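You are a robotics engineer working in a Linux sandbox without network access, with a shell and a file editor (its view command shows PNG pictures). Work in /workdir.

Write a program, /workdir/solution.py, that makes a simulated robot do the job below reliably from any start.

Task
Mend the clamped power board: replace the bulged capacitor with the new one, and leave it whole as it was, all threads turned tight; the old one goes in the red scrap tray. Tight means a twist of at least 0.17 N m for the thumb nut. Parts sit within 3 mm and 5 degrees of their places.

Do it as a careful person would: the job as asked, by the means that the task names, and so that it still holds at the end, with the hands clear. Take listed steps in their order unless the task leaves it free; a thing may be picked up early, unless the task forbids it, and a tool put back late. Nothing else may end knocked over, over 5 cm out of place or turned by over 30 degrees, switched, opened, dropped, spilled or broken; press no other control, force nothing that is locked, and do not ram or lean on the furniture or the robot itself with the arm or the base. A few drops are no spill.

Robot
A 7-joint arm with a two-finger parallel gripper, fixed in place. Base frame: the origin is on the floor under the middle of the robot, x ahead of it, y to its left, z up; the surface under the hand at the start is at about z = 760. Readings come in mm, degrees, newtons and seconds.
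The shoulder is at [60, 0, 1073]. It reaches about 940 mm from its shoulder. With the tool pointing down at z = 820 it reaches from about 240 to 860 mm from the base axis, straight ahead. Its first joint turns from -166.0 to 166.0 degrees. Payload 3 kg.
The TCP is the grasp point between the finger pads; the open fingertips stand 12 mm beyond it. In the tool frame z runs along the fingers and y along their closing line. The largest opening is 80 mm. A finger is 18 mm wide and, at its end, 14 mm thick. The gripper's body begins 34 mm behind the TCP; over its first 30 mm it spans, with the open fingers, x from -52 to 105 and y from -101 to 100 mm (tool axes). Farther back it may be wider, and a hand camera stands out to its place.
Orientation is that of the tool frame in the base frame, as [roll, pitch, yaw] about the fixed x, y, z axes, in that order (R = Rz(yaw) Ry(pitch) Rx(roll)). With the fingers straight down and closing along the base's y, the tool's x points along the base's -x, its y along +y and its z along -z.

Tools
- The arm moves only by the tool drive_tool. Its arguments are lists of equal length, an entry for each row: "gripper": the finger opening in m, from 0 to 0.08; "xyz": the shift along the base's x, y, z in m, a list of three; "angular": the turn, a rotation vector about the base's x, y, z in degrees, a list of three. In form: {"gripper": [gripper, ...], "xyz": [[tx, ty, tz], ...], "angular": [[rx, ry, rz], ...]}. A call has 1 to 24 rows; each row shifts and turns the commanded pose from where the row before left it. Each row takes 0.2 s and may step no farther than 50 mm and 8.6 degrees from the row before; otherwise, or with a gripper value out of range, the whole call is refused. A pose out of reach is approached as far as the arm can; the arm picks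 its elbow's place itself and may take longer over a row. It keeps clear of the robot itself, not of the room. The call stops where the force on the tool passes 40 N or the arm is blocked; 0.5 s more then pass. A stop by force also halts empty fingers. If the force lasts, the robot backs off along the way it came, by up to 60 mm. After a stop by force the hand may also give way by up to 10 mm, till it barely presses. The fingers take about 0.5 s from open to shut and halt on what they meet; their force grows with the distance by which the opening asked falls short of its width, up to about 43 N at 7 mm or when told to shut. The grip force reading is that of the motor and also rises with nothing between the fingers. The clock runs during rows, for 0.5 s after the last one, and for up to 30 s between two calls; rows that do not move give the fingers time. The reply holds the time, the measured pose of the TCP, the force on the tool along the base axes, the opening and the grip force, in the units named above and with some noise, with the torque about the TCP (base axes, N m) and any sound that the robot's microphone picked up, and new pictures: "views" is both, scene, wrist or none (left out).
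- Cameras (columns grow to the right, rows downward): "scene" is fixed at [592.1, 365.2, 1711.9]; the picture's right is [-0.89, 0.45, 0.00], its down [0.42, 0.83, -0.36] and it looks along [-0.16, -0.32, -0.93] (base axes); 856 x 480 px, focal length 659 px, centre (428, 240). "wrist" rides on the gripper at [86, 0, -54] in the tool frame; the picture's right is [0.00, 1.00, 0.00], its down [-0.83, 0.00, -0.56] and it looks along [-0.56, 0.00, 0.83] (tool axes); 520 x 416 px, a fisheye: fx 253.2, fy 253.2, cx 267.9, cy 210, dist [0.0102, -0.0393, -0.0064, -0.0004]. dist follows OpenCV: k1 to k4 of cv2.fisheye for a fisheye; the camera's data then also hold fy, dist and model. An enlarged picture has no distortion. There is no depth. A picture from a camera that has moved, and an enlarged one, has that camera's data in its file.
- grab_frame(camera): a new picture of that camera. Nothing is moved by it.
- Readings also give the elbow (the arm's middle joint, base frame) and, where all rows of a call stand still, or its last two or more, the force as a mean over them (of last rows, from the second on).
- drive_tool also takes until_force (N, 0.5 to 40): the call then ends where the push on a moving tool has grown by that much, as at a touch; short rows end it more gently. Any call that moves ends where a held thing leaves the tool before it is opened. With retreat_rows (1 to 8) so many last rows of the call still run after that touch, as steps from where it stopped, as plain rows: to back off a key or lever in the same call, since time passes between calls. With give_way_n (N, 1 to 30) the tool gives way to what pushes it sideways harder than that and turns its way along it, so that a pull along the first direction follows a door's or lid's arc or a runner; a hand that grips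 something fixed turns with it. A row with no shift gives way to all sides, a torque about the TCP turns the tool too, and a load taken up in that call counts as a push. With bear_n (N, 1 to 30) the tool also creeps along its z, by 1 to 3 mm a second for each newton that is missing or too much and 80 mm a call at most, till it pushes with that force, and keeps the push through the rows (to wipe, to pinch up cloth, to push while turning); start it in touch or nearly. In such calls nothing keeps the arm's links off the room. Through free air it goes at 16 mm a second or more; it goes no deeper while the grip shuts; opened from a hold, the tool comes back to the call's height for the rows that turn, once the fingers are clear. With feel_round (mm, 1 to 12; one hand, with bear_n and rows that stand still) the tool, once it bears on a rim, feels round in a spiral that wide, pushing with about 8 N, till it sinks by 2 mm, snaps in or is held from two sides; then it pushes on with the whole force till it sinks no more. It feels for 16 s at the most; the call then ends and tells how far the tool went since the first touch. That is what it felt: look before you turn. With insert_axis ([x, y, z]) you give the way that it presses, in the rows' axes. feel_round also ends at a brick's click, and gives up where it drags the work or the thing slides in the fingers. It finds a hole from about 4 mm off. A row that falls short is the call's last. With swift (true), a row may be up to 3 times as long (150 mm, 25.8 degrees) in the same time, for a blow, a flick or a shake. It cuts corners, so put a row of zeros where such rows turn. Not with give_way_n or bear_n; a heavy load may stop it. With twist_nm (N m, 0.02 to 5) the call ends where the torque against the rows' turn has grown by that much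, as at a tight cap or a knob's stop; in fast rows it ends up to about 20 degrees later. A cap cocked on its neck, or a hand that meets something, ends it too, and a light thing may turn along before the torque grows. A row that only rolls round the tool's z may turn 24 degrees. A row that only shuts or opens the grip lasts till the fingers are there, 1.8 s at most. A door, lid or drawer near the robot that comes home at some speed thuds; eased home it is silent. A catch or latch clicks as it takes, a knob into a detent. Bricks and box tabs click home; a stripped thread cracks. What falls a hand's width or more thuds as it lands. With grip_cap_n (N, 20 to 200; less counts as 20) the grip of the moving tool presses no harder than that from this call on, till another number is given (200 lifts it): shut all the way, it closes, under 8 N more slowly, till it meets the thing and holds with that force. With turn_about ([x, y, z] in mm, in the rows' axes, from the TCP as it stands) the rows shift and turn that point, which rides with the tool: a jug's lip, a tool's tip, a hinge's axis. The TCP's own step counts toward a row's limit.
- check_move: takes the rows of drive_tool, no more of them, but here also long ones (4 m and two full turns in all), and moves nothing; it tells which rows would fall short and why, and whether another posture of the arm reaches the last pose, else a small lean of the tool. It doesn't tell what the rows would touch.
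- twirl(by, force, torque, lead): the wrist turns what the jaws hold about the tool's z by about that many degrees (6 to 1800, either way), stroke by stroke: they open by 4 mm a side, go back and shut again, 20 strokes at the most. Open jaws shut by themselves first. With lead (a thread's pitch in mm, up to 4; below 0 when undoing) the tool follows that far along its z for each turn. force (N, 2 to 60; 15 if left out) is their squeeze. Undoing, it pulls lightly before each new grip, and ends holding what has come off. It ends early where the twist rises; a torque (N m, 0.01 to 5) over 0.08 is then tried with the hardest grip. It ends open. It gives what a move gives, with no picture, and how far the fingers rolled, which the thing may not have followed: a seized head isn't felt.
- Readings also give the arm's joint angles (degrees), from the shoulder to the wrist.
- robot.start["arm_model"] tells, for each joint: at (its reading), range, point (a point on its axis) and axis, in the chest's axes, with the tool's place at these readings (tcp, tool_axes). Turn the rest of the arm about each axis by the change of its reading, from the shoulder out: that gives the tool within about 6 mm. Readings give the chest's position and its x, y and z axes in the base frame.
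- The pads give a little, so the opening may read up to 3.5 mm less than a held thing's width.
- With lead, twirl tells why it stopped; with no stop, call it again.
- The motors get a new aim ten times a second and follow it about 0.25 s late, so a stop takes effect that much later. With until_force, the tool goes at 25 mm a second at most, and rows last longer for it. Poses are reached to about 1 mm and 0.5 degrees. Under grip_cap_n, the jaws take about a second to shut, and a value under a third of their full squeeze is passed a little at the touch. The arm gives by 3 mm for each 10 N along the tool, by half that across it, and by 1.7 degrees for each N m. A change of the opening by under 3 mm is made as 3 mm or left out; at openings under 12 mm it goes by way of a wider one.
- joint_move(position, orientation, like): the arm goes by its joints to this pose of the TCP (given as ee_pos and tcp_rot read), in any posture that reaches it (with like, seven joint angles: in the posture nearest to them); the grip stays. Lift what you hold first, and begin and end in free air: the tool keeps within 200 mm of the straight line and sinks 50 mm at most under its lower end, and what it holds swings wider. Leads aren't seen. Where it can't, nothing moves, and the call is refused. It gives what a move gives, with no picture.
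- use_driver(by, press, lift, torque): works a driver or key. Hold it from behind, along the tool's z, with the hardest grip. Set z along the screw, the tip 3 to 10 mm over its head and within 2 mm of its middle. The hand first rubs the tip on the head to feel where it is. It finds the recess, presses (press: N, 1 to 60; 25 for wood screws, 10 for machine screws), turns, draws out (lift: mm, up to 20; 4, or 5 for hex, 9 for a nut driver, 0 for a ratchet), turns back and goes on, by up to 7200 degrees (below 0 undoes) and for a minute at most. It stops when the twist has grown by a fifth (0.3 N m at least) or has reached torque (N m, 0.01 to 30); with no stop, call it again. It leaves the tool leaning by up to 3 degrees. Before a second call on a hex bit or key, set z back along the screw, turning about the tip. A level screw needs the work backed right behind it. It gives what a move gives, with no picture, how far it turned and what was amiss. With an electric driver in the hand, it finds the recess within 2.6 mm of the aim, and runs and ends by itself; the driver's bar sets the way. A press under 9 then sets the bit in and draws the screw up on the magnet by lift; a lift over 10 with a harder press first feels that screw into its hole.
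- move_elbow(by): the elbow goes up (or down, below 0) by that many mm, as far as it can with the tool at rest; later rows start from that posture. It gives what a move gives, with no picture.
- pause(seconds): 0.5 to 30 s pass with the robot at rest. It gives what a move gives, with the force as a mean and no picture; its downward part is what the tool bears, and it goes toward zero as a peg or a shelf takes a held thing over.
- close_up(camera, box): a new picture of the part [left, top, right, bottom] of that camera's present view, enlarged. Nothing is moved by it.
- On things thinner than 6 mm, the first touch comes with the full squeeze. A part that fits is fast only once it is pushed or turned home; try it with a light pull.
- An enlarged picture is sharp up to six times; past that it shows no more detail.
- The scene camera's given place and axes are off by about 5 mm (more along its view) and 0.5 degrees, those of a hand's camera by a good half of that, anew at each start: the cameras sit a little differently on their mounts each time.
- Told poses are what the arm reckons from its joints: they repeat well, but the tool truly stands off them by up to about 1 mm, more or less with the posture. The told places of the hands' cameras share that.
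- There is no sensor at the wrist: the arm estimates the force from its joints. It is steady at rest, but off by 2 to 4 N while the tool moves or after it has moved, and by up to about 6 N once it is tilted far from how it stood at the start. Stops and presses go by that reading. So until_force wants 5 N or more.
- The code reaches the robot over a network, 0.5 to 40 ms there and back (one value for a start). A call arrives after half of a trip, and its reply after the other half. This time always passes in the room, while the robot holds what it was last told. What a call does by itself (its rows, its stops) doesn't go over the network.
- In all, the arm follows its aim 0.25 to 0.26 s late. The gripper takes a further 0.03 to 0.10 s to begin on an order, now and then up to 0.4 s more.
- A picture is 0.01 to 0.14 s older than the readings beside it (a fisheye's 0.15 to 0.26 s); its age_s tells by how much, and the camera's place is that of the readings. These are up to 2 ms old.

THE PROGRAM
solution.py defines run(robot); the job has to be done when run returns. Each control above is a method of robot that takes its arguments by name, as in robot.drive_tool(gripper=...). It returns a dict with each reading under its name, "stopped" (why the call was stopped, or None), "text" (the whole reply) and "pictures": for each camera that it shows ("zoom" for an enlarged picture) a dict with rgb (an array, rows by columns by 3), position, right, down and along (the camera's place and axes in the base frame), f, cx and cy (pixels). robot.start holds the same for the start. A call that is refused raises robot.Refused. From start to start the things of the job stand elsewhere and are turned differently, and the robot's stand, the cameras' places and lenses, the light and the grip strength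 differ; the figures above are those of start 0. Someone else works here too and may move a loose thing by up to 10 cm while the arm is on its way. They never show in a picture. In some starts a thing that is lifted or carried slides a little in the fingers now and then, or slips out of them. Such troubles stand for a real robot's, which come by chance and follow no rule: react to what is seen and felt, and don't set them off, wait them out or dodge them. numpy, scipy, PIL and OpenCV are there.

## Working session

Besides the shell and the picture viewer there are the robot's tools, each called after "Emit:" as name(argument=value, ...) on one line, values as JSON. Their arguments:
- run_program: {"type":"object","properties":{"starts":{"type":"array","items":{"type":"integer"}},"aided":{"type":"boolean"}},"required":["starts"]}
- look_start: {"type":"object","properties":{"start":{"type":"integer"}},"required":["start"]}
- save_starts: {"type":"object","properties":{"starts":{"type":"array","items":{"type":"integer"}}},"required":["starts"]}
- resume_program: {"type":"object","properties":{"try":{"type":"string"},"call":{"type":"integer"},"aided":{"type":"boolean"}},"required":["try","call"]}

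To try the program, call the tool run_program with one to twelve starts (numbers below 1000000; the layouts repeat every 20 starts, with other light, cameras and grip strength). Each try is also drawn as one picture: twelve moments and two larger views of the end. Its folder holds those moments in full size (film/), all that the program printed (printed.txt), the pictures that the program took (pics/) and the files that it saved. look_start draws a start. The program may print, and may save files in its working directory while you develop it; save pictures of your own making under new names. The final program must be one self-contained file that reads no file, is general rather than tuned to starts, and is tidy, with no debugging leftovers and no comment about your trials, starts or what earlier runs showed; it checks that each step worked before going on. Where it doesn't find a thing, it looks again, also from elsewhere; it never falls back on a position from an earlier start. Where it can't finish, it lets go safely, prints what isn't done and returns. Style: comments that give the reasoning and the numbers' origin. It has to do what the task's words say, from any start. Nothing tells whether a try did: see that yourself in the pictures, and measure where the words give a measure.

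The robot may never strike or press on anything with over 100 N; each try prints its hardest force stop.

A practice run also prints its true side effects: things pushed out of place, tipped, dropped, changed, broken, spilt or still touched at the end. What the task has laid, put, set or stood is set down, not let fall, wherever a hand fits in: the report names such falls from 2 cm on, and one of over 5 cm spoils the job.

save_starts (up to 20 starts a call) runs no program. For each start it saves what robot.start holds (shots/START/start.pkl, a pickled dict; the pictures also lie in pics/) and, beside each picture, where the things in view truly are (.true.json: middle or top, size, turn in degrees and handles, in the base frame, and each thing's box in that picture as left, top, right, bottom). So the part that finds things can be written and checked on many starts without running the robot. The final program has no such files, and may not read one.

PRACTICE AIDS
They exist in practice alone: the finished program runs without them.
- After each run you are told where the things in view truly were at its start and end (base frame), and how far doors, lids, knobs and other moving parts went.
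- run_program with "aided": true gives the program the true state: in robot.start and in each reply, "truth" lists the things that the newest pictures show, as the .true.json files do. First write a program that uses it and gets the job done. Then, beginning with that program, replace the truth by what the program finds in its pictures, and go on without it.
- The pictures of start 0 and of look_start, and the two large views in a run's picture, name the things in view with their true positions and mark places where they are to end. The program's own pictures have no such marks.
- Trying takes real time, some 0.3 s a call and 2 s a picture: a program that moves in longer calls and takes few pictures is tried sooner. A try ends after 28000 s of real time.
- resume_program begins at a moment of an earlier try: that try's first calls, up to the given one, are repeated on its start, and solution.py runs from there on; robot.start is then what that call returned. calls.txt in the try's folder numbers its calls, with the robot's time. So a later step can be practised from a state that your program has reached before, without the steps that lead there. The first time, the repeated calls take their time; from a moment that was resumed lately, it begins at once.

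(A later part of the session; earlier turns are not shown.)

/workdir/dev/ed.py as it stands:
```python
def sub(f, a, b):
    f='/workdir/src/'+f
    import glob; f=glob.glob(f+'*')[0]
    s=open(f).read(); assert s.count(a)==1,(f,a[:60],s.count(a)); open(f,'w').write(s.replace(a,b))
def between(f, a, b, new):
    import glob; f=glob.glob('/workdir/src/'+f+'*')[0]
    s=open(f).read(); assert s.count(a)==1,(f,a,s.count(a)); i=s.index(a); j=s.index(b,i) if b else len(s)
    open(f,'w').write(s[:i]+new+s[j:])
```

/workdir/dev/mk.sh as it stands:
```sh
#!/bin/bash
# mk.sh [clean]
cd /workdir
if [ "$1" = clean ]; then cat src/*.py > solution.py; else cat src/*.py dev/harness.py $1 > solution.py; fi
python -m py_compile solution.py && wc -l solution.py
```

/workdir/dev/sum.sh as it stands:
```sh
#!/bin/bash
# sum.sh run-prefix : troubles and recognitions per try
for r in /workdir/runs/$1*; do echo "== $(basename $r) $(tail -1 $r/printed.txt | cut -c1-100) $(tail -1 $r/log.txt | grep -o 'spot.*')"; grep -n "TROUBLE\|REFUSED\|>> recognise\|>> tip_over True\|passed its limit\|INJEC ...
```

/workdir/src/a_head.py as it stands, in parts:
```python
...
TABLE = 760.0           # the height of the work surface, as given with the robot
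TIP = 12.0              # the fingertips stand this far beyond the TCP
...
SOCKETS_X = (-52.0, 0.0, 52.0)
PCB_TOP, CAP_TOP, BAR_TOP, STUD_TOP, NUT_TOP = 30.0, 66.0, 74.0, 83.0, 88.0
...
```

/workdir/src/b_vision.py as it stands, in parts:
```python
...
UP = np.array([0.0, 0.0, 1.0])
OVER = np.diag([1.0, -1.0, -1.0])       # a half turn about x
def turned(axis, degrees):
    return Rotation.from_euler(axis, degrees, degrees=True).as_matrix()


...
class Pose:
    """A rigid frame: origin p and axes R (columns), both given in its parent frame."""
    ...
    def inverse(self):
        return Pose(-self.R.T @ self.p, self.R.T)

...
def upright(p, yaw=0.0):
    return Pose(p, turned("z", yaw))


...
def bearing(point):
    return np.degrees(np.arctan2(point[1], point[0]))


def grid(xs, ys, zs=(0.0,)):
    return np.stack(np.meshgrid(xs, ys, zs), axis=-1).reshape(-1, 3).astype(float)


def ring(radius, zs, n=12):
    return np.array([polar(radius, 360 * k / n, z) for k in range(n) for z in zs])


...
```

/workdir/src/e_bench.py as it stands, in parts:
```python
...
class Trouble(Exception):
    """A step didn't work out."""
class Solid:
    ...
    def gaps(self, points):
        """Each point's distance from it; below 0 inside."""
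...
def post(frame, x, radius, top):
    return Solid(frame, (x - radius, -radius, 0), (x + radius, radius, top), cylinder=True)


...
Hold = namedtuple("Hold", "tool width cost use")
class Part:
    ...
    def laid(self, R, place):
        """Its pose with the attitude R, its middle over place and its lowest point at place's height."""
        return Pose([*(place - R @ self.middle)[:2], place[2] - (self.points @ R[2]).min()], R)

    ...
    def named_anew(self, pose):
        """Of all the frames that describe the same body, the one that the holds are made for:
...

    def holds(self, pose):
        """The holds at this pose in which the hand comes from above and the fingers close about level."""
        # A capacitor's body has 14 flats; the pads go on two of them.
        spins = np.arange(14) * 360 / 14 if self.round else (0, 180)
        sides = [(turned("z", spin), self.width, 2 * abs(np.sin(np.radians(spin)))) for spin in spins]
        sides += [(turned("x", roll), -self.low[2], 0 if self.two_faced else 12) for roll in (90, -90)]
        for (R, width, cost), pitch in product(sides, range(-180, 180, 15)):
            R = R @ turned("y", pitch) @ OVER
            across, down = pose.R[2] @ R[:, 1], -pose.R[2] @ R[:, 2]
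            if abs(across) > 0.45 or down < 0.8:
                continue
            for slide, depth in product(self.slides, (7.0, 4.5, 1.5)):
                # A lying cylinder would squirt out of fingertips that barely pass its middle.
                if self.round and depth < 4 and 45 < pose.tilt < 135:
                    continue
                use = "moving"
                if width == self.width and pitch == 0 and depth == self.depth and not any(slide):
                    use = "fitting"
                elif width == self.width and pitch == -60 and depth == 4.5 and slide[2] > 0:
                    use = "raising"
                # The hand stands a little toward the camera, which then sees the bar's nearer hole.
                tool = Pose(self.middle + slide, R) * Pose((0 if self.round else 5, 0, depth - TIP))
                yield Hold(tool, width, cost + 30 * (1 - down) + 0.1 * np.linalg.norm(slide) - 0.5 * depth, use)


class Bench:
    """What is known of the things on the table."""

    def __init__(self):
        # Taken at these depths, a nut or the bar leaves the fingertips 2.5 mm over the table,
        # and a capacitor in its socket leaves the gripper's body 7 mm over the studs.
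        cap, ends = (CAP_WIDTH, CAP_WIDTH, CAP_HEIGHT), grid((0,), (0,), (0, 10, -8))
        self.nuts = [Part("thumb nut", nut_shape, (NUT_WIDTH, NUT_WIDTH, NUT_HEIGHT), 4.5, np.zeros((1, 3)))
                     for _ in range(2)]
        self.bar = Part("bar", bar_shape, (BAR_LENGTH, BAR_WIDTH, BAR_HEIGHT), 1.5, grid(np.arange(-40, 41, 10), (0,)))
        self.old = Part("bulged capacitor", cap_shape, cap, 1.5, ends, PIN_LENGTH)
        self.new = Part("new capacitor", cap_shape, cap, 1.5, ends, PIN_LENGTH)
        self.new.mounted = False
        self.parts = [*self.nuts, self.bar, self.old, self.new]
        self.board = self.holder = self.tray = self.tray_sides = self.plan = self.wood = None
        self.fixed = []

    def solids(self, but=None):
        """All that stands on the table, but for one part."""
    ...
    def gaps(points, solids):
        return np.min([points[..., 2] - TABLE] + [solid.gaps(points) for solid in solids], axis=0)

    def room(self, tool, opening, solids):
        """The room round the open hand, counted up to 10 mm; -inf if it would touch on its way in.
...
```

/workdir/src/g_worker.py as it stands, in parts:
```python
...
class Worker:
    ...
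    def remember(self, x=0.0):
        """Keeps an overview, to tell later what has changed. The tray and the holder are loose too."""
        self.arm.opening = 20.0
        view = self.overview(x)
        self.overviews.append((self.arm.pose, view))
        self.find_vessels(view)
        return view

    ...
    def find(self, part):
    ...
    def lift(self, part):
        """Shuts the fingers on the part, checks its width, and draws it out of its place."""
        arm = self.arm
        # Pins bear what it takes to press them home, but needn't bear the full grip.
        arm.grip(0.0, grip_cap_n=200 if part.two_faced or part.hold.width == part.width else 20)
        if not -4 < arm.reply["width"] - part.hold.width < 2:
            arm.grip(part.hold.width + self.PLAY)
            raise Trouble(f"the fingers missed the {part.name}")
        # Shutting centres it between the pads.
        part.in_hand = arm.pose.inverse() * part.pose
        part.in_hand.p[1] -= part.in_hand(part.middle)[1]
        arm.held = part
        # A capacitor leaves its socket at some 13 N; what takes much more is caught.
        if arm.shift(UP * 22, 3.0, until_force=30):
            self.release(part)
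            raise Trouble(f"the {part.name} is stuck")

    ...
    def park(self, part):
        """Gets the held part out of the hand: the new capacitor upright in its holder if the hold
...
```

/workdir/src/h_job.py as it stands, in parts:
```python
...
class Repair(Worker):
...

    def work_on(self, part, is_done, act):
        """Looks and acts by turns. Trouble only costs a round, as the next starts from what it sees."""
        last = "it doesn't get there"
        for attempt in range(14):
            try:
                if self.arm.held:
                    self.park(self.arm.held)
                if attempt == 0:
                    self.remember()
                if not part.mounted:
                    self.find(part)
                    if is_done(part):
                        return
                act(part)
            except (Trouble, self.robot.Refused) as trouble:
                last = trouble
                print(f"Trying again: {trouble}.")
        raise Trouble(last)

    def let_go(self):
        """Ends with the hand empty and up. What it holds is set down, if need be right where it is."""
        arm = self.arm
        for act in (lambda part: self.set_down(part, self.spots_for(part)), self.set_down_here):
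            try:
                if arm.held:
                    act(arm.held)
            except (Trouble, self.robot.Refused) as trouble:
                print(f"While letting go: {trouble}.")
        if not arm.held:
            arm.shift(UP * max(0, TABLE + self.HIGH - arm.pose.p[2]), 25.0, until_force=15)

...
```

```bash
cd /workdir && N=28 W=150 dev/sum.sh 036 | grep -v "no room for the fingers at the bulged"; ls runs/036_start10 | grep -v "^[vf][0-9]"; ls runs/036_start10/film
```

```text
== 036_start10 The board is mended. spot (180.0 -95.0 8.0|0.0 r0.0 p0.0) cpu 313.46218599
128:INJECT drop thumb nut (-99.9 -96.2 27.8|-135.1 r0.0 p0.1) w 0.0
129:!!! TROUBLE the thumb nut slipped out of the fingers
142:    >> recognise thumb nut at (-99.9 -96.2 13.8|-135.1 r0.0 p0.0) -> (-98.9 -95.6 13.9|165.0 r0.1 p0.0) cpu 6.7
159:INJECT drop bar (84.9 -47.4 114.7|-0.1 r0.0 p0.2) w 0.0
160:!!! TROUBLE the bar slipped out of the fingers
172:    >> recognise bar at (80.0 -47.4 37.8|-0.0 r0.0 p0.0) -> None cpu 27.0
187:    >> recognise bar at (58.0 -24.1 37.8|-177.0 r0.0 p0.0) -> None cpu 18.6
198:    >> recognise bar at (116.0 -14.2 7.8|-177.0 r0.0 p0.0) -> None cpu 18.5
209:    >> recognise bar at (-28.3 5.7 37.8|177.0 r0.0 p0.0) -> None cpu 21.7
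220:    >> recognise bar at (33.9 19.8 37.8|177.0 r0.0 p0.0) -> (50.0 -22.6 41.2|-179.0 r-0.0 p1.1) cpu 25.2
230:!!! TROUBLE the bar isn't where it was a moment ago
246:    >> recognise bar at (50.1 -22.6 37.8|1.0 r0.0 p0.0) -> None cpu 21.0
262:    >> recognise bar at (53.7 -22.6 37.8|-177.0 r0.0 p0.0) -> None cpu 18.0
273:    >> recognise bar at (114.5 -12.7 7.8|-177.0 r0.0 p0.0) -> (49.4 -19.3 38.5|tilt 90 z->91.1 x->-178.9) cpu 24.4
289:!!! TROUBLE the fingers missed the bar
311:!!! TROUBLE the fingers missed the bar
332:!!! TROUBLE the fingers missed the bar
354:!!! TROUBLE the fingers missed the bar
370:    >> recognise bar at (49.8 -22.5 37.8|1.1 r0.0 p0.0) -> (49.6 -22.5 40.2|1.5 r0.0 p-1.3) cpu 15.8
392:!!! TROUBLE the bar slipped out of the fingers
403:    >> recognise bar at (140.5 -95.4 7.8|179.6 r0.0 p0.0) -> (144.6 -96.7 7.8|-178.8 r0.0 p-0.1) cpu 9.5
457:    >> recognise bulged capacitor at (-224.8 23.5 40.8|0.1 r0.0 p0.0) -> (-226.9 16.0 14.7|tilt 94 z->89.2 x->-88.2) cpu 11.4
549:INJECT drop bar (148.5 -96.6 56.0|1.3 r0.3 p0.3) w 0.0
550:!!! TROUBLE the bar slipped out of the fingers
563:    >> recognise bar at (143.4 -96.7 7.8|-178.7 r0.0 p0.0) -> (144.3 -95.8 7.6|-178.7 r0.0 p-0.1) cpu 13.6
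194:INJECT drop bulged capacitor (-55.7 5.8 143.4|-22.6 r0.1 p0.0) w 0.0
195:!!! TROUBLE the bulged capacitor slipped out of the fingers
207:    >> recognise bulged capacitor at (-56.0 6.0 70.9|-22.7 r0.0 p0.0) -> None cpu 14.4
223:    >> recognise bulged capacitor at (-2.8 -5.7 70.9|45.0 r0.0 p0.0) -> None cpu 14.9
234:    >> recognise bulged capacitor at (39.6 -34.0 70.9|45.0 r0.0 p0.0) -> None cpu 13.4
245:    >> recognise bulged capacitor at (56.6 -11.3 70.9|45.0 r0.0 p0.0) -> None cpu 12.9
256:    >> recognise bulged capacitor at (48.1 -36.8 40.9|45.0 r0.0 p0.0) -> (23.8 -18.0 43.3|tilt 105 z->164.2 x->-13.1) cpu 12.2
273:    >> recognise bulged capacitor at (42.9 -23.4 70.9|-15.8 r0.0 p0.0) -> None cpu 15.9
287:    >> recognise bulged capacitor at (-2.8 -5.7 70.9|45.0 r0.0 p0.0) -> None cpu 16.1
298:    >> recognise bulged capacitor at (55.2 -12.7 70.9|45.0 r0.0 p0.0) -> None cpu 11.9
309:    >> recognise bulged capacitor at (48.1 -36.8 40.9|45.0 r0.0 p0.0) -> (23.9 -18.2 42.9|tilt 106 z->164.8 x->-15.7) cpu 10.4
326:    >> recognise bulged capacitor at (42.9 -23.4 70.9|-15.2 r0.0 p0.0) -> None cpu 12.6
342:    >> recognise bulged capacitor at (-2.8 -5.7 70.9|45.0 r0.0 p0.0) -> None cpu 12.8
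353:    >> recognise bulged capacitor at (48.1 -36.8 40.9|45.0 r0.0 p0.0) -> (25.8 -17.1 41.1|tilt 109 z->161.8 x->-16.0) cpu 14.7
370:    >> recognise bulged capacitor at (44.2 -23.1 70.9|-18.2 r0.0 p0.0) -> None cpu 12.7
384:    >> recognise bulged capacitor at (-2.8 -5.7 70.9|45.0 r0.0 p0.0) -> None cpu 11.3
395:    >> recognise bulged capacitor at (48.1 -36.8 40.9|45.0 r0.0 p0.0) -> None cpu 10.7
406:    >> recognise bulged capacitor at (58.0 -12.7 70.9|45.0 r0.0 p0.0) -> None cpu 11.2
417:    >> recognise bulged capacitor at (29.7 -12.7 70.9|45.0 r0.0 p0.0) -> None cpu 11.9
428:    >> recognise bulged capacitor at (62.2 -48.1 70.9|45.0 r0.0 p0.0) -> (24.9 -17.6 42.4|tilt 107 z->163.3 x->-8.9) cpu 10.7
445:    >> recognise bulged capacitor at (43.6 -23.2 70.9|-16.7 r0.0 p0.0) -> None cpu 17.4
461:    >> recognise bulged capacitor at (-2.8 -5.7 70.9|45.0 r0.0 p0.0) -> None cpu 17.7
472:    >> recognise bulged capacitor at (55.2 -12.7 70.9|45.0 r0.0 p0.0) -> None cpu 17.7
483:    >> recognise bulged capacitor at (48.1 -36.8 40.9|45.0 r0.0 p0.0) -> (24.2 -17.4 43.5|tilt 105 z->162.9 x->-16.6) cpu 14.6
== 036_start13 The board is mended. spot (220.0 -95.0 8.0|-180.0 r0.0 p0.0) cpu 130.262116928
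225:    >> recognise bulged capacitor at (-224.5 22.1 40.8|0.3 r0.0 p0.0) -> (-224.3 6.2 15.2|tilt 90 z->91.6 x->93.6) cpu 12.3
258:INJECT drop new capacitor (84.0 21.1 130.1|171.8 r0.1 p0.0) w 0.0
259:!!! TROUBLE the new capacitor slipped out of the fingers
271:    >> recognise new capacitor at (84.5 21.0 70.8|-8.0 r0.0 p0.0) -> (58.4 31.4 41.0|tilt 91 z->-179.2 x->1.5) cpu 12.5
285:!!! TROUBLE the fingers landed on something at the new capacitor
336:    >> recognise new capacitor at (281.1 -34.4 40.8|60.5 r0.0 p0.0) -> (260.5 -34.5 10.6|tilt 92 z->-178.6 x->1.2) cpu 10.8
532:INJECT drop thumb nut (120.0 -8.1 117.9|-83.5 r-0.1 p0.1) w 0.0
533:!!! TROUBLE the thumb nut slipped out of the fingers
545:    >> recognise thumb nut at (120.0 -8.0 43.8|-109.3 r0.0 p0.0) -> None cpu 9.0
554:    >> recognise thumb nut at (190.9 -35.3 13.8|45.0 r0.0 p0.0) -> None cpu 3.0
565:    >> recognise thumb nut at (287.1 -1.3 13.8|45.0 r0.0 p0.0) -> (285.6 4.6 9.2|tilt 90 z->150.1 x->149.9) cpu 7.8
574:    >> tip_over True cpu 0.2
586:    >> recognise thumb nut at (291.7 1.1 13.8|150.1 r0.0 p0.0) -> (298.0 -2.4 12.4|-135.0 r0.2 p-0.3) cpu 6.5
690:INJECT drop thumb nut (-81.1 -102.3 55.2|-90.2 r0.1 p0.1) w 0.0
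691:!!! TROUBLE the thumb nut slipped out of the fingers
704:    >> recognise thumb nut at (-81.0 -102.1 13.8|-90.0 r0.0 p0.0) -> (-82.1 -101.5 12.9|45.0 r-0.1 p0.5) cpu 6.0
== 036_start15 The board is mended. spot (180.0 -95.0 8.0|0.0 r0.0 p0.0) cpu 66.421506855
218:    >> recognise bulged capacitor at (-224.6 21.5 41.1|-0.1 r0.0 p0.0) -> (-222.4 18.3 16.1|tilt 89 z->89.9 x->64.6) cpu 12.7
265:INJECT drop new capacitor (219.9 85.6 82.0|13.3 r-0.2 p0.1) w 0.0
266:!!! TROUBLE the new capacitor slipped out of the fingers
279:    >> recognise new capacitor at (220.3 85.6 41.1|13.5 r0.0 p0.0) -> (219.6 85.9 45.7|13.5 r0.2 p-0.6) cpu 9.7
calls.txt
film
film.png
log.txt
pics
printed.txt
solution.py
wood.png
00_0s.png
01_26s.png
02_44s.png
03_227s.png
04_402s.png
05_486s.png
06_603s.png
07_714s.png
08_888s.png
09_1101s.png
10_1344s.png
11_1711s.png
```

```bash
cd /workdir && sed -n '244,260p' runs/036_start12/log.txt | cut -c1-200; grep -n "TRUTH bulged" runs/036_start12/log.txt | head; sed -n '264,292p' runs/036_start10/log.txt | cut -c1-220;  grep -n "TRUTH hold" runs/036_start10/log.txt | head -20
```

```text
      FIT  cap_shape [208, 212, 216] (48.4 17.6 27.7|tilt 152 z->103.0 x->-75.1) d [ 0.85 -1.02  0.15] hand [  2.73   0.58 -84.51] 0.40 {'foot': 0.32, 'rim': 0.36, 'side': 0.51}
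    >> recognise bulged capacitor at (56.6 -11.3 70.9|45.0 r0.0 p0.0) -> None cpu 12.9
218 t655 go<travel<view_from<face<recognise<find (48.4 -37.1 112.1|-90.0 r0.3 p0.1) F [-0.2, 1.8, -0.3] w 60.3 0.1 q7 -18.2  
219 t656 steady<look_at<recognise<find (48.7 -36.8 112.2|-90.2 r0.3 p0.1) F [-0.2, 1.7, -0.3] w 60.3 0.2 q7 -18.0  
220 close_up look_at<recognise<find
222 t668 go<travel<view_from<recognise<find (40.5 -26.8 112.5|20.2 r0.1 p-0.2) F [-1.1, 0.4, -0.2] w 60.3 0.0 q7 -124.3  
223 t668 steady<look_at<recognise<find (40.2 -26.5 112.4|19.9 r0.1 p-0.1) F [-1.0, 0.4, -0.1] w 60.3 0.0 q7 -124.0  
224 close_up look_at<recognise<find
226 t674 go<travel<view_from<recognise<find (40.1 -26.6 112.5|-170.1 r-0.2 p0.2) F [-0.8, 1.3, -0.8] w 60.3 0.1 q7 61.4  
227 t675 steady<look_at<recognise<find (40.1 -26.6 112.4|-169.8 r-0.2 p0.2) F [-0.7, 1.3, -0.8] w 60.3 0.1 q7 61.1  
228 close_up look_at<recognise<find
      FIT  cap_shape [220, 224, 228] (23.8 -18.0 43.3|tilt 105 z->164.2 x->-13.1) d [-1.12 -1.92  2.72] hand [ 14.72 -11.17 -69.08] 0.67 {'foot': 0.71, 'rim': 0.68, 'side': 0.61}
    >> recognise bulged capacitor at (48.1 -36.8 40.9|45.0 r0.0 p0.0) -> (23.8 -18.0 43.3|tilt 105 z->164.2 x->-13.1) cpu 12.2
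    >> find bulged capacitor (23.8 -18.0 43.3|tilt 105 z->164.2 x->-15.8) mid [ 42.89 -23.37  48.61] cpu 68.7
!!! TROUBLE there is no room for the fingers at the bulged capacitor
230 t683 go<travel<view_from<face<is_still_at<find (43.0 -23.6 112.1|-90.0 r0.1 p-0.2) F [-2.8, 2.4, -0.8] w 60.3 0.0 q7 -16.8  
231 t684 steady<look_at<is_still_at<find (42.9 -23.5 112.2|-90.3 r0.1 p-0.2) F [-2.8, 2.4, -0.8] w 60.3 0.0 q7 -16.6  
6:      TRUTH bulged capacit(481 240 806|-45 t0)
188:      TRUTH bulged capacit(-0 -0 46|-0 t1)
190:      TRUTH bulged capacit(0 0 68|-0 t1)
193:      TRUTH bulged capacit(0 0 120|-0 t1)
196:      TRUTH bulged capacit(43 -24 48|70 t109)
245 t801 steady<look<recognise<find (114.3 -13.1 112.2|-86.8 r0.2 p-0.3) F [-0.4, 1.7, -1.7] w 59.8 0.0 q7 -28.1  
246 grab_frame look<recognise<find
248 t813 go<travel<view_from<recognise<find (79.9 -26.3 111.7|23.4 r0.1 p-0.1) F [0.9, 1.1, 1.0] w 59.8 0.0 q7 -128.2  
249 t814 steady<look<recognise<find (79.9 -26.2 111.7|23.2 r0.1 p-0.1) F [1.0, 1.1, 0.9] w 59.8 0.1 q7 -128.0  
250 grab_frame look<recognise<find
252 t819 go<travel<view_from<recognise<find (80.3 -25.7 112.3|-166.9 r-0.3 p0.1) F [0.6, 1.8, 0.4] w 59.8 0.0 q7 49.1  
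253 t820 steady<look<recognise<find (80.3 -25.7 112.2|-166.7 r-0.3 p0.1) F [0.6, 1.6, 0.4] w 59.8 0.2 q7 48.9  
254 grab_frame look<recognise<find
      FIT  bar_shape [246, 250, 254] (49.4 -19.3 38.5|tilt 90 z->91.1 x->-178.9) d [ 3.5  -3.38  0.1 ] hand [ 28.7  -12.87 -73.77] 0.59 {'end': 0.57, 'side': 0.6}
    >> recognise bar at (114.5 -12.7 7.8|-177.0 r0.0 p0.0) -> (49.4 -19.3 38.5|tilt 90 z->91.1 x->-178.9) cpu 24.4
    >> find bar (49.6 -27.3 38.5|tilt 90 z->-88.9 x->1.1) mid [ 49.49 -23.32  38.48] cpu 74.1
256 t839 go<travel<take<take_off (23.5 -23.9 111.5|-179.1 r-0.0 p1.6) F [-0.3, 1.8, 0.2] w 40.0 0.0 q7 69.1  
257 t843 shift<feel_to<travel<take<take_off (23.1 -23.9 77.5|-178.9 r0.1 p1.5) F [-1.6, 1.9, -0.4] w 40.0 0.0 q7 68.9  
258 t844 steady<look<refit<take<take_off (23.1 -23.9 77.5|-178.9 r0.1 p1.5) F [-1.6, 1.9, -0.4] w 16.9 0.0 q7 68.9  
259 grab_frame look<refit<take<take_off
      FIT  bar_shape [259] (50.7 -27.2 38.4|tilt 90 z->-88.9 x->1.2) d [-2.14  0.76 -0.08] hand [-26.54   3.8  -39.83] 0.64 {'end': 0.75, 'side': 0.59}
260 close_up look_at<refit<take<take_off
261 close_up look_at<refit<take<take_off
      FIT  bar_shape [259] (50.4 -27.1 38.3|tilt 90 z->-88.9 x->1.1) d [-2.24  1.05 -0.19] hand [-26.26   3.67 -39.93] 0.64 {'end': 0.75, 'side': 0.59}
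262 t846 go<settle<take<take_off (24.4 -23.2 73.1|-178.9 r0.1 p1.5) F [-1.5, 1.4, -0.1] w 16.9 0.0 q7 68.8  
263 t850 shift<feel_to<take<take_off (24.6 -23.0 45.1|-178.9 r0.1 p1.5) F [-0.4, 2.3, 0.4] w 16.9 0.1 q7 68.9  
      TRUTH hold-down bar(49 -23 39|1 t29)
264 t851 grip<lift<take<take_off (24.6 -23.0 45.0|-178.9 r0.1 p1.5) F [-0.4, 2.3, 0.4] w 13.7 34.8 q7 68.9  
      TRUTH hold-down bar(49 -23 39|1 t28)
265 t852 grip<lift<take<take_off (24.6 -23.0 45.0|-178.9 r0.1 p1.5) F [-0.5, 2.3, 0.4] w 16.9 0.0 q7 68.9  
!!! TROUBLE the fingers missed the bar
267 t853 shift<travel<view_from<face<is_still_at<find (24.3 -24.0 111.9|-178.9 r0.1 p1.5) F [0.2, 0.7, 0.2] w 60.5 0.0 q7 68.5  
268 t856 go<travel<view_from<face<is_still_at<find (50.7 -22.3 113.2|-88.7 r0.2 p-0.4) F [-0.3, 1.1, -0.4] w 60.5 0.0 q7 -21.0  
269 t857 steady<look<is_still_at<find (50.7 -22.3 113.3|-89.0 r0.2 p-0.3) F [-0.3, 1.2, -0.4] w 60.5 0.2 q7 -20.8  
2:      TRUTH hold-down bar(552 240 830|-45 t0)
153:      TRUTH hold-down bar(-1 0 70|-0 t0)
155:      TRUTH hold-down bar(-1 0 92|-0 t0)
158:      TRUTH hold-down bar(-2 -0 104|-0 t0)
161:      TRUTH hold-down bar(49 -24 39|1 t31)
285:      TRUTH hold-down bar(49 -23 39|1 t29)
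287:      TRUTH hold-down bar(49 -23 39|1 t28)
308:      TRUTH hold-down bar(49 -23 39|1 t27)
329:      TRUTH hold-down bar(49 -22 39|1 t28)
331:      TRUTH hold-down bar(49 -22 39|1 t27)
351:      TRUTH hold-down bar(49 -22 39|1 t26)
353:      TRUTH hold-down bar(49 -23 36|1 t1)
384:      TRUTH hold-down bar(49 -22 37|1 t2)
386:      TRUTH hold-down bar(49 -22 59|1 t2)
389:      TRUTH hold-down bar(49 -22 106|1 t2)
391:      TRUTH hold-down bar(144 -96 4|-179 t0)
547:      TRUTH hold-down bar(144 -96 26|-179 t0)
578:      TRUTH hold-down bar(143 -96 4|-179 t0)
580:      TRUTH hold-down bar(143 -96 26|-179 t0)
583:      TRUTH hold-down bar(143 -96 104|-179 t0)
```

```bash
cd /workdir && cat > dev/t_cover.py <<'EOF'
exec(open('/workdir/dev/v.py').read())
from multiprocessing import Pool
import time
def bench(which):
    B=Bench(); B.board=upright((0,0,TABLE)); B.tray=upright((-225,20,TABLE)); B.tray_sides=np.array([115.,140.]); B.holder=upright((210,40,TABLE),20)
    xs=[x for i,x in enumerate(SOCKETS_X) if i!=which]; B.fixed=[post(B.board,x,12.5,CAP_TOP) for x in xs]
    return B
def one(seed):
    rng=np.random.default_rng(seed); kind=sys.argv[1]; B=bench(rng.integers(3))
    part={'cap':B.old,'nut':B.nuts[0],'rim':B.nuts[0],'bar':B.bar}[kind]; part.home=upright((0,0,TABLE+66))
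    if kind in('nut','rim'):
        B.fixed=[post(B.board,x,12.5,CAP_TOP) for x in SOCKETS_X]; B.bar.pose=B.board*Pose((0,0,BAR_TOP))
    S=B.solids(part)
    dense=part.points if not part.round else np.vstack([ring(part.width/2,np.linspace(0,-part.height,5),16),part.points])
    while True:
        x,y=rng.uniform(-112,112),rng.uniform(-38,60)
        R=turned('yz',(90 if kind in('cap','rim') else 0,rng.uniform(0,360)))
        pose=part.laid(R,np.array([x,y,TABLE+PCB_TOP+0.1]))
        if B.gaps(pose(dense),S).min()>-0.3: break
    part.pose=pose; pose=part.named_anew(pose); best=None
    for hold in sorted(part.holds(pose),key=lambda h:h.cost):
        for play in PLAYS:
            if B.room(pose*hold.tool,hold.width+play,S)>0: return (x,y,bearing(pose.R[:,2 if part.round else 0]),1)
    return (x,y,bearing(pose.R[:,2 if part.round else 0]),0)
PLAYS=eval(sys.argv[2]); t=time.time()
with Pool(2) as p: R=np.array(p.map(one,range(300),4))
print(sys.argv[1],'share',R[:,3].mean(),'t',round(time.time()-t)); print(R[R[:,3]==0][:14,:3].round().astype(int).tolist())
EOF
for k in cap nut rim bar; do python dev/t_cover.py $k '(4.0,)'; done
```

```text
cap share 0.85 t 41
[[-59, 41, -150], [-65, 43, 54], [24, 32, 32], [-61, 54, -120], [72, 22, 156], [-59, 25, 23], [18, 34, -142], [-7, 44, 123], [-67, -21, 132], [-32, -29, -32], [78, 28, -135], [-78, 27, -114], [-29, 18, 137], [-65, 51, -140]]
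nut share 0.5633333333333334 t 90
[[-29, -28, 0], [100, -19, 0], [80, 41, 0], [16, -24, 0], [-76, 17, 0], [-9, -26, 0], [32, -25, 0], [-21, 18, 0], [38, 43, 0], [83, -14, 0], [-98, -20, 0], [9, -25, 0], [-36, 21, 0], [78, -4, 0]]
rim share 0.3333333333333333 t 32
[[-45, 42, 33], [-59, 41, -150], [-38, 29, 44], [-48, 21, -80], [-65, 43, 54], [100, -19, 65], [80, 41, 94], [-31, 31, -50], [16, -24, -101], [-16, -29, 125], [-76, 17, 133], [-42, 34, -33], [-42, 32, -79], [24, 32, 32]]
bar share 0.9466666666666667 t 59
[[-52, -34, 6], [74, -35, -5], [97, 44, 87], [-100, 34, -82], [-79, -38, -168], [95, 10, 88], [-19, -12, 116], [-52, -27, -175], [-106, 50, 90], [83, -35, 3], [-90, -33, -1], [-106, 51, 89], [-82, -36, 3], [-63, -32, -176]]
```

```bash
cd /workdir && cat > /tmp/e.py <<'EOF'
exec(open('/workdir/dev/ed.py').read())
between('e_', '    def holds(self, pose):', '\n\nclass Bench', '''    def holds(self, pose):
        """The holds at this pose in which the hand comes from above and the fingers close about level."""
        # A capacitor's body has 14 flats; the pads go on two of them.
        spins = np.arange(0, 360, 180 if not self.round else 15 if self.two_faced else 360 / 14)
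        sides = [(turned("z", spin), self.width, 2 * abs(np.sin(np.radians(spin)))) for spin in spins]
        sides += [(turned("x", roll), -self.low[2], 0 if self.two_faced else 12) for roll in (90, -90)]
        lying, axis = 45 < pose.tilt < 135, np.outer(np.arange(-self.height + 0.5, 0), UP)
        for (R, width, cost), pitch in product(sides, range(-180, 180, 15)):
            R = R @ turned("y", pitch) @ OVER
            across, down = pose.R[2] @ R[:, 1], -pose.R[2] @ R[:, 2]
            if abs(across) > 0.45 or down < 0.8:
                continue
            # The hand stands a little toward the camera, which then sees the bar's nearer hole.
            for slide, depth, aside in product(self.slides, (7.0, 4.5, 1.5, -1.5), (0, 6, -6) if self.round else (5,)):
                tool, use = Pose(self.middle + slide, R) * Pose((aside, 0, depth - TIP)), "moving"
                if self.round and width == self.width:
                    # The pads touch a cylinder along a line, and need 5 mm of that well within their edges.
                    x, _, z = tool.inverse()(axis).T
                    if np.sum((np.abs(x) < 9) & (z < TIP - 4 * lying)) < 5 or z.min() < -24:
                        continue
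                if width == self.width and pitch == 0 and depth == self.depth and not any(slide) and aside in (0, 5):
                    use = "fitting"
                elif width == self.width and pitch == -60 and depth == 4.5 and slide[2] == 10 and aside == 0:
                    use = "raising"
                offset = 0.1 * np.linalg.norm(slide) + (abs(aside) + max(0, abs(slide[2]) - 10)) * self.round
                yield Hold(tool, width, cost + 30 * (1 - down) + offset - 0.5 * depth + 8 * (depth < 0), use)
''')
sub('e_', 'grid((0,), (0,), (0, 10, -8))', 'grid((0,), (0,), (0, 10, -8, 16, 21, -15))')
sub('e_', '4.5, np.zeros((1, 3)))', '4.5, grid((0,), (0,), (0, 7, -7)))')
EOF
python /tmp/e.py;  for k in cap nut rim; do python dev/t_cover.py $k '(4.0,)'; done
```

```text
cap share 0.9933333333333333 t 126
[[24, 32, 32], [22, 27, 49]]
nut share 0.8966666666666666 t 411
[[-76, 17, 0], [32, -25, 0], [83, -14, 0], [80, 12, 0], [21, 12, 0], [75, 16, 0], [83, -17, 0], [85, -14, 0], [79, -17, 0], [30, -26, 0], [-74, 12, 0], [23, 15, 0], [23, 14, 0], [22, -15, 0]]
Still running in the background as job /tmp/bash_jobs.1000/65459c33c5c0 (pid 6892).
```

```bash
cd /workdir && cat /tmp/bash_jobs.1000/65459c33c5c0/stdout | tail -2; sed -n '270,312p' runs/036_start13/log.txt | grep -v ' close_up \| grab_frame \| steady<' | cut -c1-200
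```

```text
nut share 0.8966666666666666 t 411
[[-76, 17, 0], [32, -25, 0], [83, -14, 0], [80, 12, 0], [21, 12, 0], [75, 16, 0], [83, -17, 0], [85, -14, 0], [79, -17, 0], [30, -26, 0], [-74, 12, 0], [23, 15, 0], [23, 14, 0], [22, -15, 0]]
      FIT  cap_shape [217, 221, 225] (58.4 31.4 41.0|tilt 91 z->-179.2 x->1.5) d [ 0.04 -0.16 -4.  ] hand [ 13.23  13.15 -71.29] 0.77 {'disc': 0.6, 'foot': 0.82, 'rim': 0.66, 'side': 0.93}
    >> recognise new capacitor at (84.5 21.0 70.8|-8.0 r0.0 p0.0) -> (58.4 31.4 41.0|tilt 91 z->-179.2 x->1.5) cpu 12.5
    >> find new capacitor (58.4 31.4 41.0|tilt 91 z->-179.2 x->0.8) mid [78.87 31.72 41.46] cpu 12.5
    >> tip_over False cpu 0.0
227 t654 go<travel<take<fetch<plug_in (68.4 31.6 112.0|-88.9 r1.3 p-0.1) F [1.4, -2.4, 0.1] w 40.2 0.1 q7 -69.6  
228 t658 shift<feel_to<travel<take<fetch<plug_in (67.8 32.0 78.6|-89.1 r1.3 p-0.1) F [0.3, -1.8, 1.8] w 40.2 0.0 q7 -72.7  
      FIT  cap_shape [230] (54.9 31.7 40.9|tilt 91 z->-179.6 x->0.8) d [-0.84 -0.36 -0.1 ] hand [  0.08 -13.81 -37.41] 0.60 {'foot': 0.75, 'rim': 0.17, 'side': 0.81}
      FIT  cap_shape [230] (54.9 31.7 40.9|tilt 91 z->-179.6 x->0.8) d [-0.84 -0.36 -0.1 ] hand [  0.08 -13.81 -37.41] 0.60 {'foot': 0.75, 'rim': 0.17, 'side': 0.81}
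231 t661 go<settle<take<fetch<plug_in (64.4 31.7 74.0|-89.6 r1.7 p0.1) F [1.7, -0.1, 0.8] w 50.2 0.1 q7 -72.5  
232 t663 shift<feel_to<take<fetch<plug_in (65.3 31.9 64.8|-89.7 r2.0 p0.1) F [1.0, -0.8, 0.4] w 50.2 0.1 q7 -72.9  stopped in row 7: the force on the tool changed by as much as was asked; the commande
233 t664 shift<feel_to<take<fetch<plug_in (65.1 31.7 64.9|-89.7 r1.6 p-0.1) F [0.8, -1.0, 1.4] w 50.2 0.0 q7 -72.8  stopped in row 4: the force on the tool changed by as much as was asked; the command
234 t666 shift<feel_to<take<fetch<plug_in (65.5 31.9 64.8|-89.7 r2.0 p0.1) F [0.4, -1.5, 1.2] w 50.1 0.0 q7 -72.9  stopped in row 4: the force on the tool changed by as much as was asked; the commande
      TRUTH new capacitor(79 33 42|90 t90)
!!! TROUBLE the fingers landed on something at the new capacitor
236 t667 shift<travel<view_from<face<is_still_at<find (64.6 31.2 113.1|-89.7 r1.5 p-0.1) F [0.6, -1.4, 0.3] w 60.2 0.0 q7 -68.4  
237 t668 go<travel<view_from<face<is_still_at<find (76.0 32.7 112.6|-90.0 r-0.0 p-0.0) F [0.9, 0.1, 0.3] w 60.2 0.1 q7 -69.7  
      FIT  cap_shape [239] (59.5 31.4 41.3|tilt 91 z->-179.8 x->0.8) d [-0.18 -0.86  0.47] hand [  0.21 -15.76 -71.15] 0.69 {'foot': 0.92, 'rim': 0.12, 'side': 0.94}
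    >> find new capacitor (59.5 31.4 41.3|tilt 91 z->-179.8 x->0.2) mid [80.04 31.44 41.77] cpu 0.2
    >> tip_over False cpu 0.0
241 t672 go<travel<take<fetch<plug_in (79.6 32.2 112.4|-90.0 r1.1 p0.0) F [0.7, -0.8, 0.6] w 40.2 0.0 q7 -69.7  
242 t675 shift<feel_to<travel<take<fetch<plug_in (79.5 32.4 78.1|-90.0 r1.1 p0.0) F [2.0, -0.5, 0.5] w 40.2 0.1 q7 -72.8  
      FIT  cap_shape [244] (58.1 30.8 41.3|tilt 91 z->-179.9 x->0.2) d [ 0.07 -0.83 -0.05] hand [  1.59 -22.2  -36.38] 0.76 {'foot': 0.75, 'rim': 0.58, 'side': 0.91}
      FIT  cap_shape [244] (58.1 30.8 41.3|tilt 91 z->-179.9 x->0.2) d [ 0.07 -0.83 -0.05] hand [  1.59 -22.2  -36.38] 0.76 {'foot': 0.75, 'rim': 0.58, 'side': 0.91}
245 t678 go<settle<take<fetch<plug_in (78.1 30.3 75.1|-90.0 r1.5 p0.2) F [2.4, 0.0, 0.3] w 50.2 0.2 q7 -73.3  
246 t680 go<settle<take<fetch<plug_in (77.6 31.0 74.7|-89.5 r1.1 p-0.0) F [1.1, -0.2, 0.9] w 50.2 0.0 q7 -73.6  
247 t681 go<settle<take<fetch<plug_in (77.6 31.1 74.7|-90.0 r1.1 p0.0) F [0.8, -0.2, 1.0] w 50.2 0.0 q7 -73.1  
248 t684 shift<feel_to<take<fetch<plug_in (77.6 30.7 46.6|-90.0 r1.1 p0.0) F [1.1, -2.3, 1.6] w 50.2 0.1 q7 -75.7  
249 t686 grip<lift<take<fetch<plug_in (78.1 30.6 46.9|-90.1 r1.3 p-0.3) F [0.2, -0.4, 1.9] w 40.6 19.7 q7 -74.7  
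      TRUTH new capacitor(78 33 43|92 t90)
250 t688 shift<lift<take<fetch<plug_in (78.0 31.4 68.6|-90.1 r1.3 p-0.3) F [0.0, -0.3, -0.4] w 40.6 18.6 q7 -72.9  
      TRUTH new capacitor(78 33 64|92 t90)
    >> take new capacitor moving w41.0 tool [ -5.    0.  -20.5] [-69.28 -69.28  69.28] cpu 2.2
252 t692 shift<travel<set_down<park<fetch<plug_in (77.0 30.5 118.3|-90.1 r1.2 p-0.4) F [0.1, -0.3, 0.9] w 40.6 18.7 q7 -68.6  
      TRUTH new capacitor(77 32 114|92 t90)
253 t694 go<travel<set_down<park<fetch<plug_in (281.9 -34.9 117.7|-89.9 r0.1 p-0.3) F [2.9, -0.6, 0.3] w 40.6 18.8 q7 -84.9  
      TRUTH new capacitor(282 -33 114|87 t89)
254 t699 shift<feel_to<travel<set_down<park<fetch<plug_ (281.1 -34.5 37.4|-89.8 r0.2 p-0.2) F [1.4, -1.7, 0.8] w 40.6 19.1 q7 -90.3  
```

```bash
cd /workdir && kill -- -$(cat /tmp/bash_jobs.1000/65459c33c5c0/pid) 2>/dev/null; cat > /tmp/e.py <<'EOF'
exec(open('/workdir/dev/ed.py').read())
between('e_', '    def holds(self, pose):', '\n\nclass Bench', '''    def holds(self, pose):
        """The holds at this pose in which the hand comes from above and the fingers close about level."""
        # A capacitor's body has 14 flats; the pads go on two of them.
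        spins = np.arange(0, 360, 180 if not self.round else 15 if self.two_faced else 360 / 14)
        sides = [(turned("z", spin), self.width, 2 * abs(np.sin(np.radians(spin)))) for spin in spins]
        sides += [(turned("x", roll), -self.low[2], 0 if self.two_faced else 12) for roll in (90, -90)]
        # At the bar the hand stands a little toward the camera, which then sees the nearer hole.
        asides = (0, 6, -6) if self.round else (5,)
        for (R, width, cost), pitch in product(sides, range(-180, 180, 15)):
            R = R @ turned("y", pitch) @ OVER
            across, down = pose.R[2] @ R[:, 1], -pose.R[2] @ R[:, 2]
            if abs(across) > 0.45 or down < 0.8:
                continue
            slides = [slide for slide in self.slides if abs(slide @ R[:, 1]) < 1]
            for slide, depth, aside in product(slides, (7.0, 4.5, 1.5, -1.5), asides):
                tool, use = Pose(self.middle + slide, R) * Pose((aside, 0, depth - TIP)), "moving"
                touch = self.touch(pose, tool) if self.round and width == self.width else 8 + depth
                if width == self.width and aside == asides[0]:
                    if (pitch, depth) == (0, self.depth) and not any(slide):
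                        use = "fitting"
                    elif (pitch, depth, slide[2]) == (-60, 4.5, 10):
                        use = "raising"
                if touch >= 5:
                    off_middle = 0.1 * np.linalg.norm(slide) + abs(aside - asides[0])
                    yield Hold(tool, width, cost + 30 * (1 - down) + off_middle + max(0, 12 - touch) - 0.3 * depth, use)

    def touch(self, pose, tool):
        """The length of the line along which a pad, 18 mm wide, touches a cylinder. A lying one would
        squirt out of fingertips that barely pass its middle, and none may reach up to the gripper's body."""
        x, _, z = tool.inverse()(np.outer(np.arange(0.5 - self.height, 0), UP)).T
        return np.sum((np.abs(x) < 9) & (z < TIP - 4 * (45 < pose.tilt < 135))) * (z.min() > -24)
''')
sub('g_', '''        if not -4 < arm.reply["width"] - part.hold.width < 2:
''', '''        # A bar that was propped up on an edge may turn its wider side to the pads.
        if not part.hold.width - 4 < arm.reply["width"] < max(part.hold.width, part.width) + 2:
''')
between('h_', '    def work_on(', '    def let_go', '''    def work_on(self, part, is_done, act):
        """Looks and acts by turns. Trouble only costs a round, as the next starts from what it sees.
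        It gives up when the same trouble keeps coming back."""
        troubles = []
        for attempt in range(24):
            try:
                if self.arm.held:
                    self.park(self.arm.held)
                if attempt == 0:
                    self.remember()
                if not part.mounted:
                    self.find(part)
                    if is_done(part):
                        return
                act(part)
            except (Trouble, self.robot.Refused) as trouble:
                troubles.append(str(trouble))
                if troubles.count(troubles[-1]) == 6:
                    raise
                print(f"Trying again: {trouble}.")
        raise Trouble(f"the {part.name} doesn't get to its place")

''')
EOF
python /tmp/e.py; sed -i 's/range(300),4/range(120),2/' dev/t_cover.py; for k in cap rim bar; do python dev/t_cover.py $k '(4.0,)'; done
```

```text
cap share 0.9333333333333333 t 34
[[24, 32, 32], [-67, -21, 132], [78, 28, -135], [-29, 18, 137], [90, 35, -42], [36, 31, 158], [24, 25, 157], [51, 30, 157]]
rim share 0.6666666666666666 t 42
[[-38, 29, 44], [-48, 21, -80], [-31, 31, -50], [-16, -29, 125], [-76, 17, 133], [32, -25, 41], [83, -14, -126], [-98, -20, 39], [6, 37, -68], [80, 12, 65], [21, 12, -110], [75, 16, -10], [64, -17, -70], [83, -17, 83]]
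bar share 0.9916666666666667 t 20
[[-52, -27, -175]]
```

```bash
cd /workdir && dev/mk.sh dev/x_drop.py
```

```text
1685 solution.py
```

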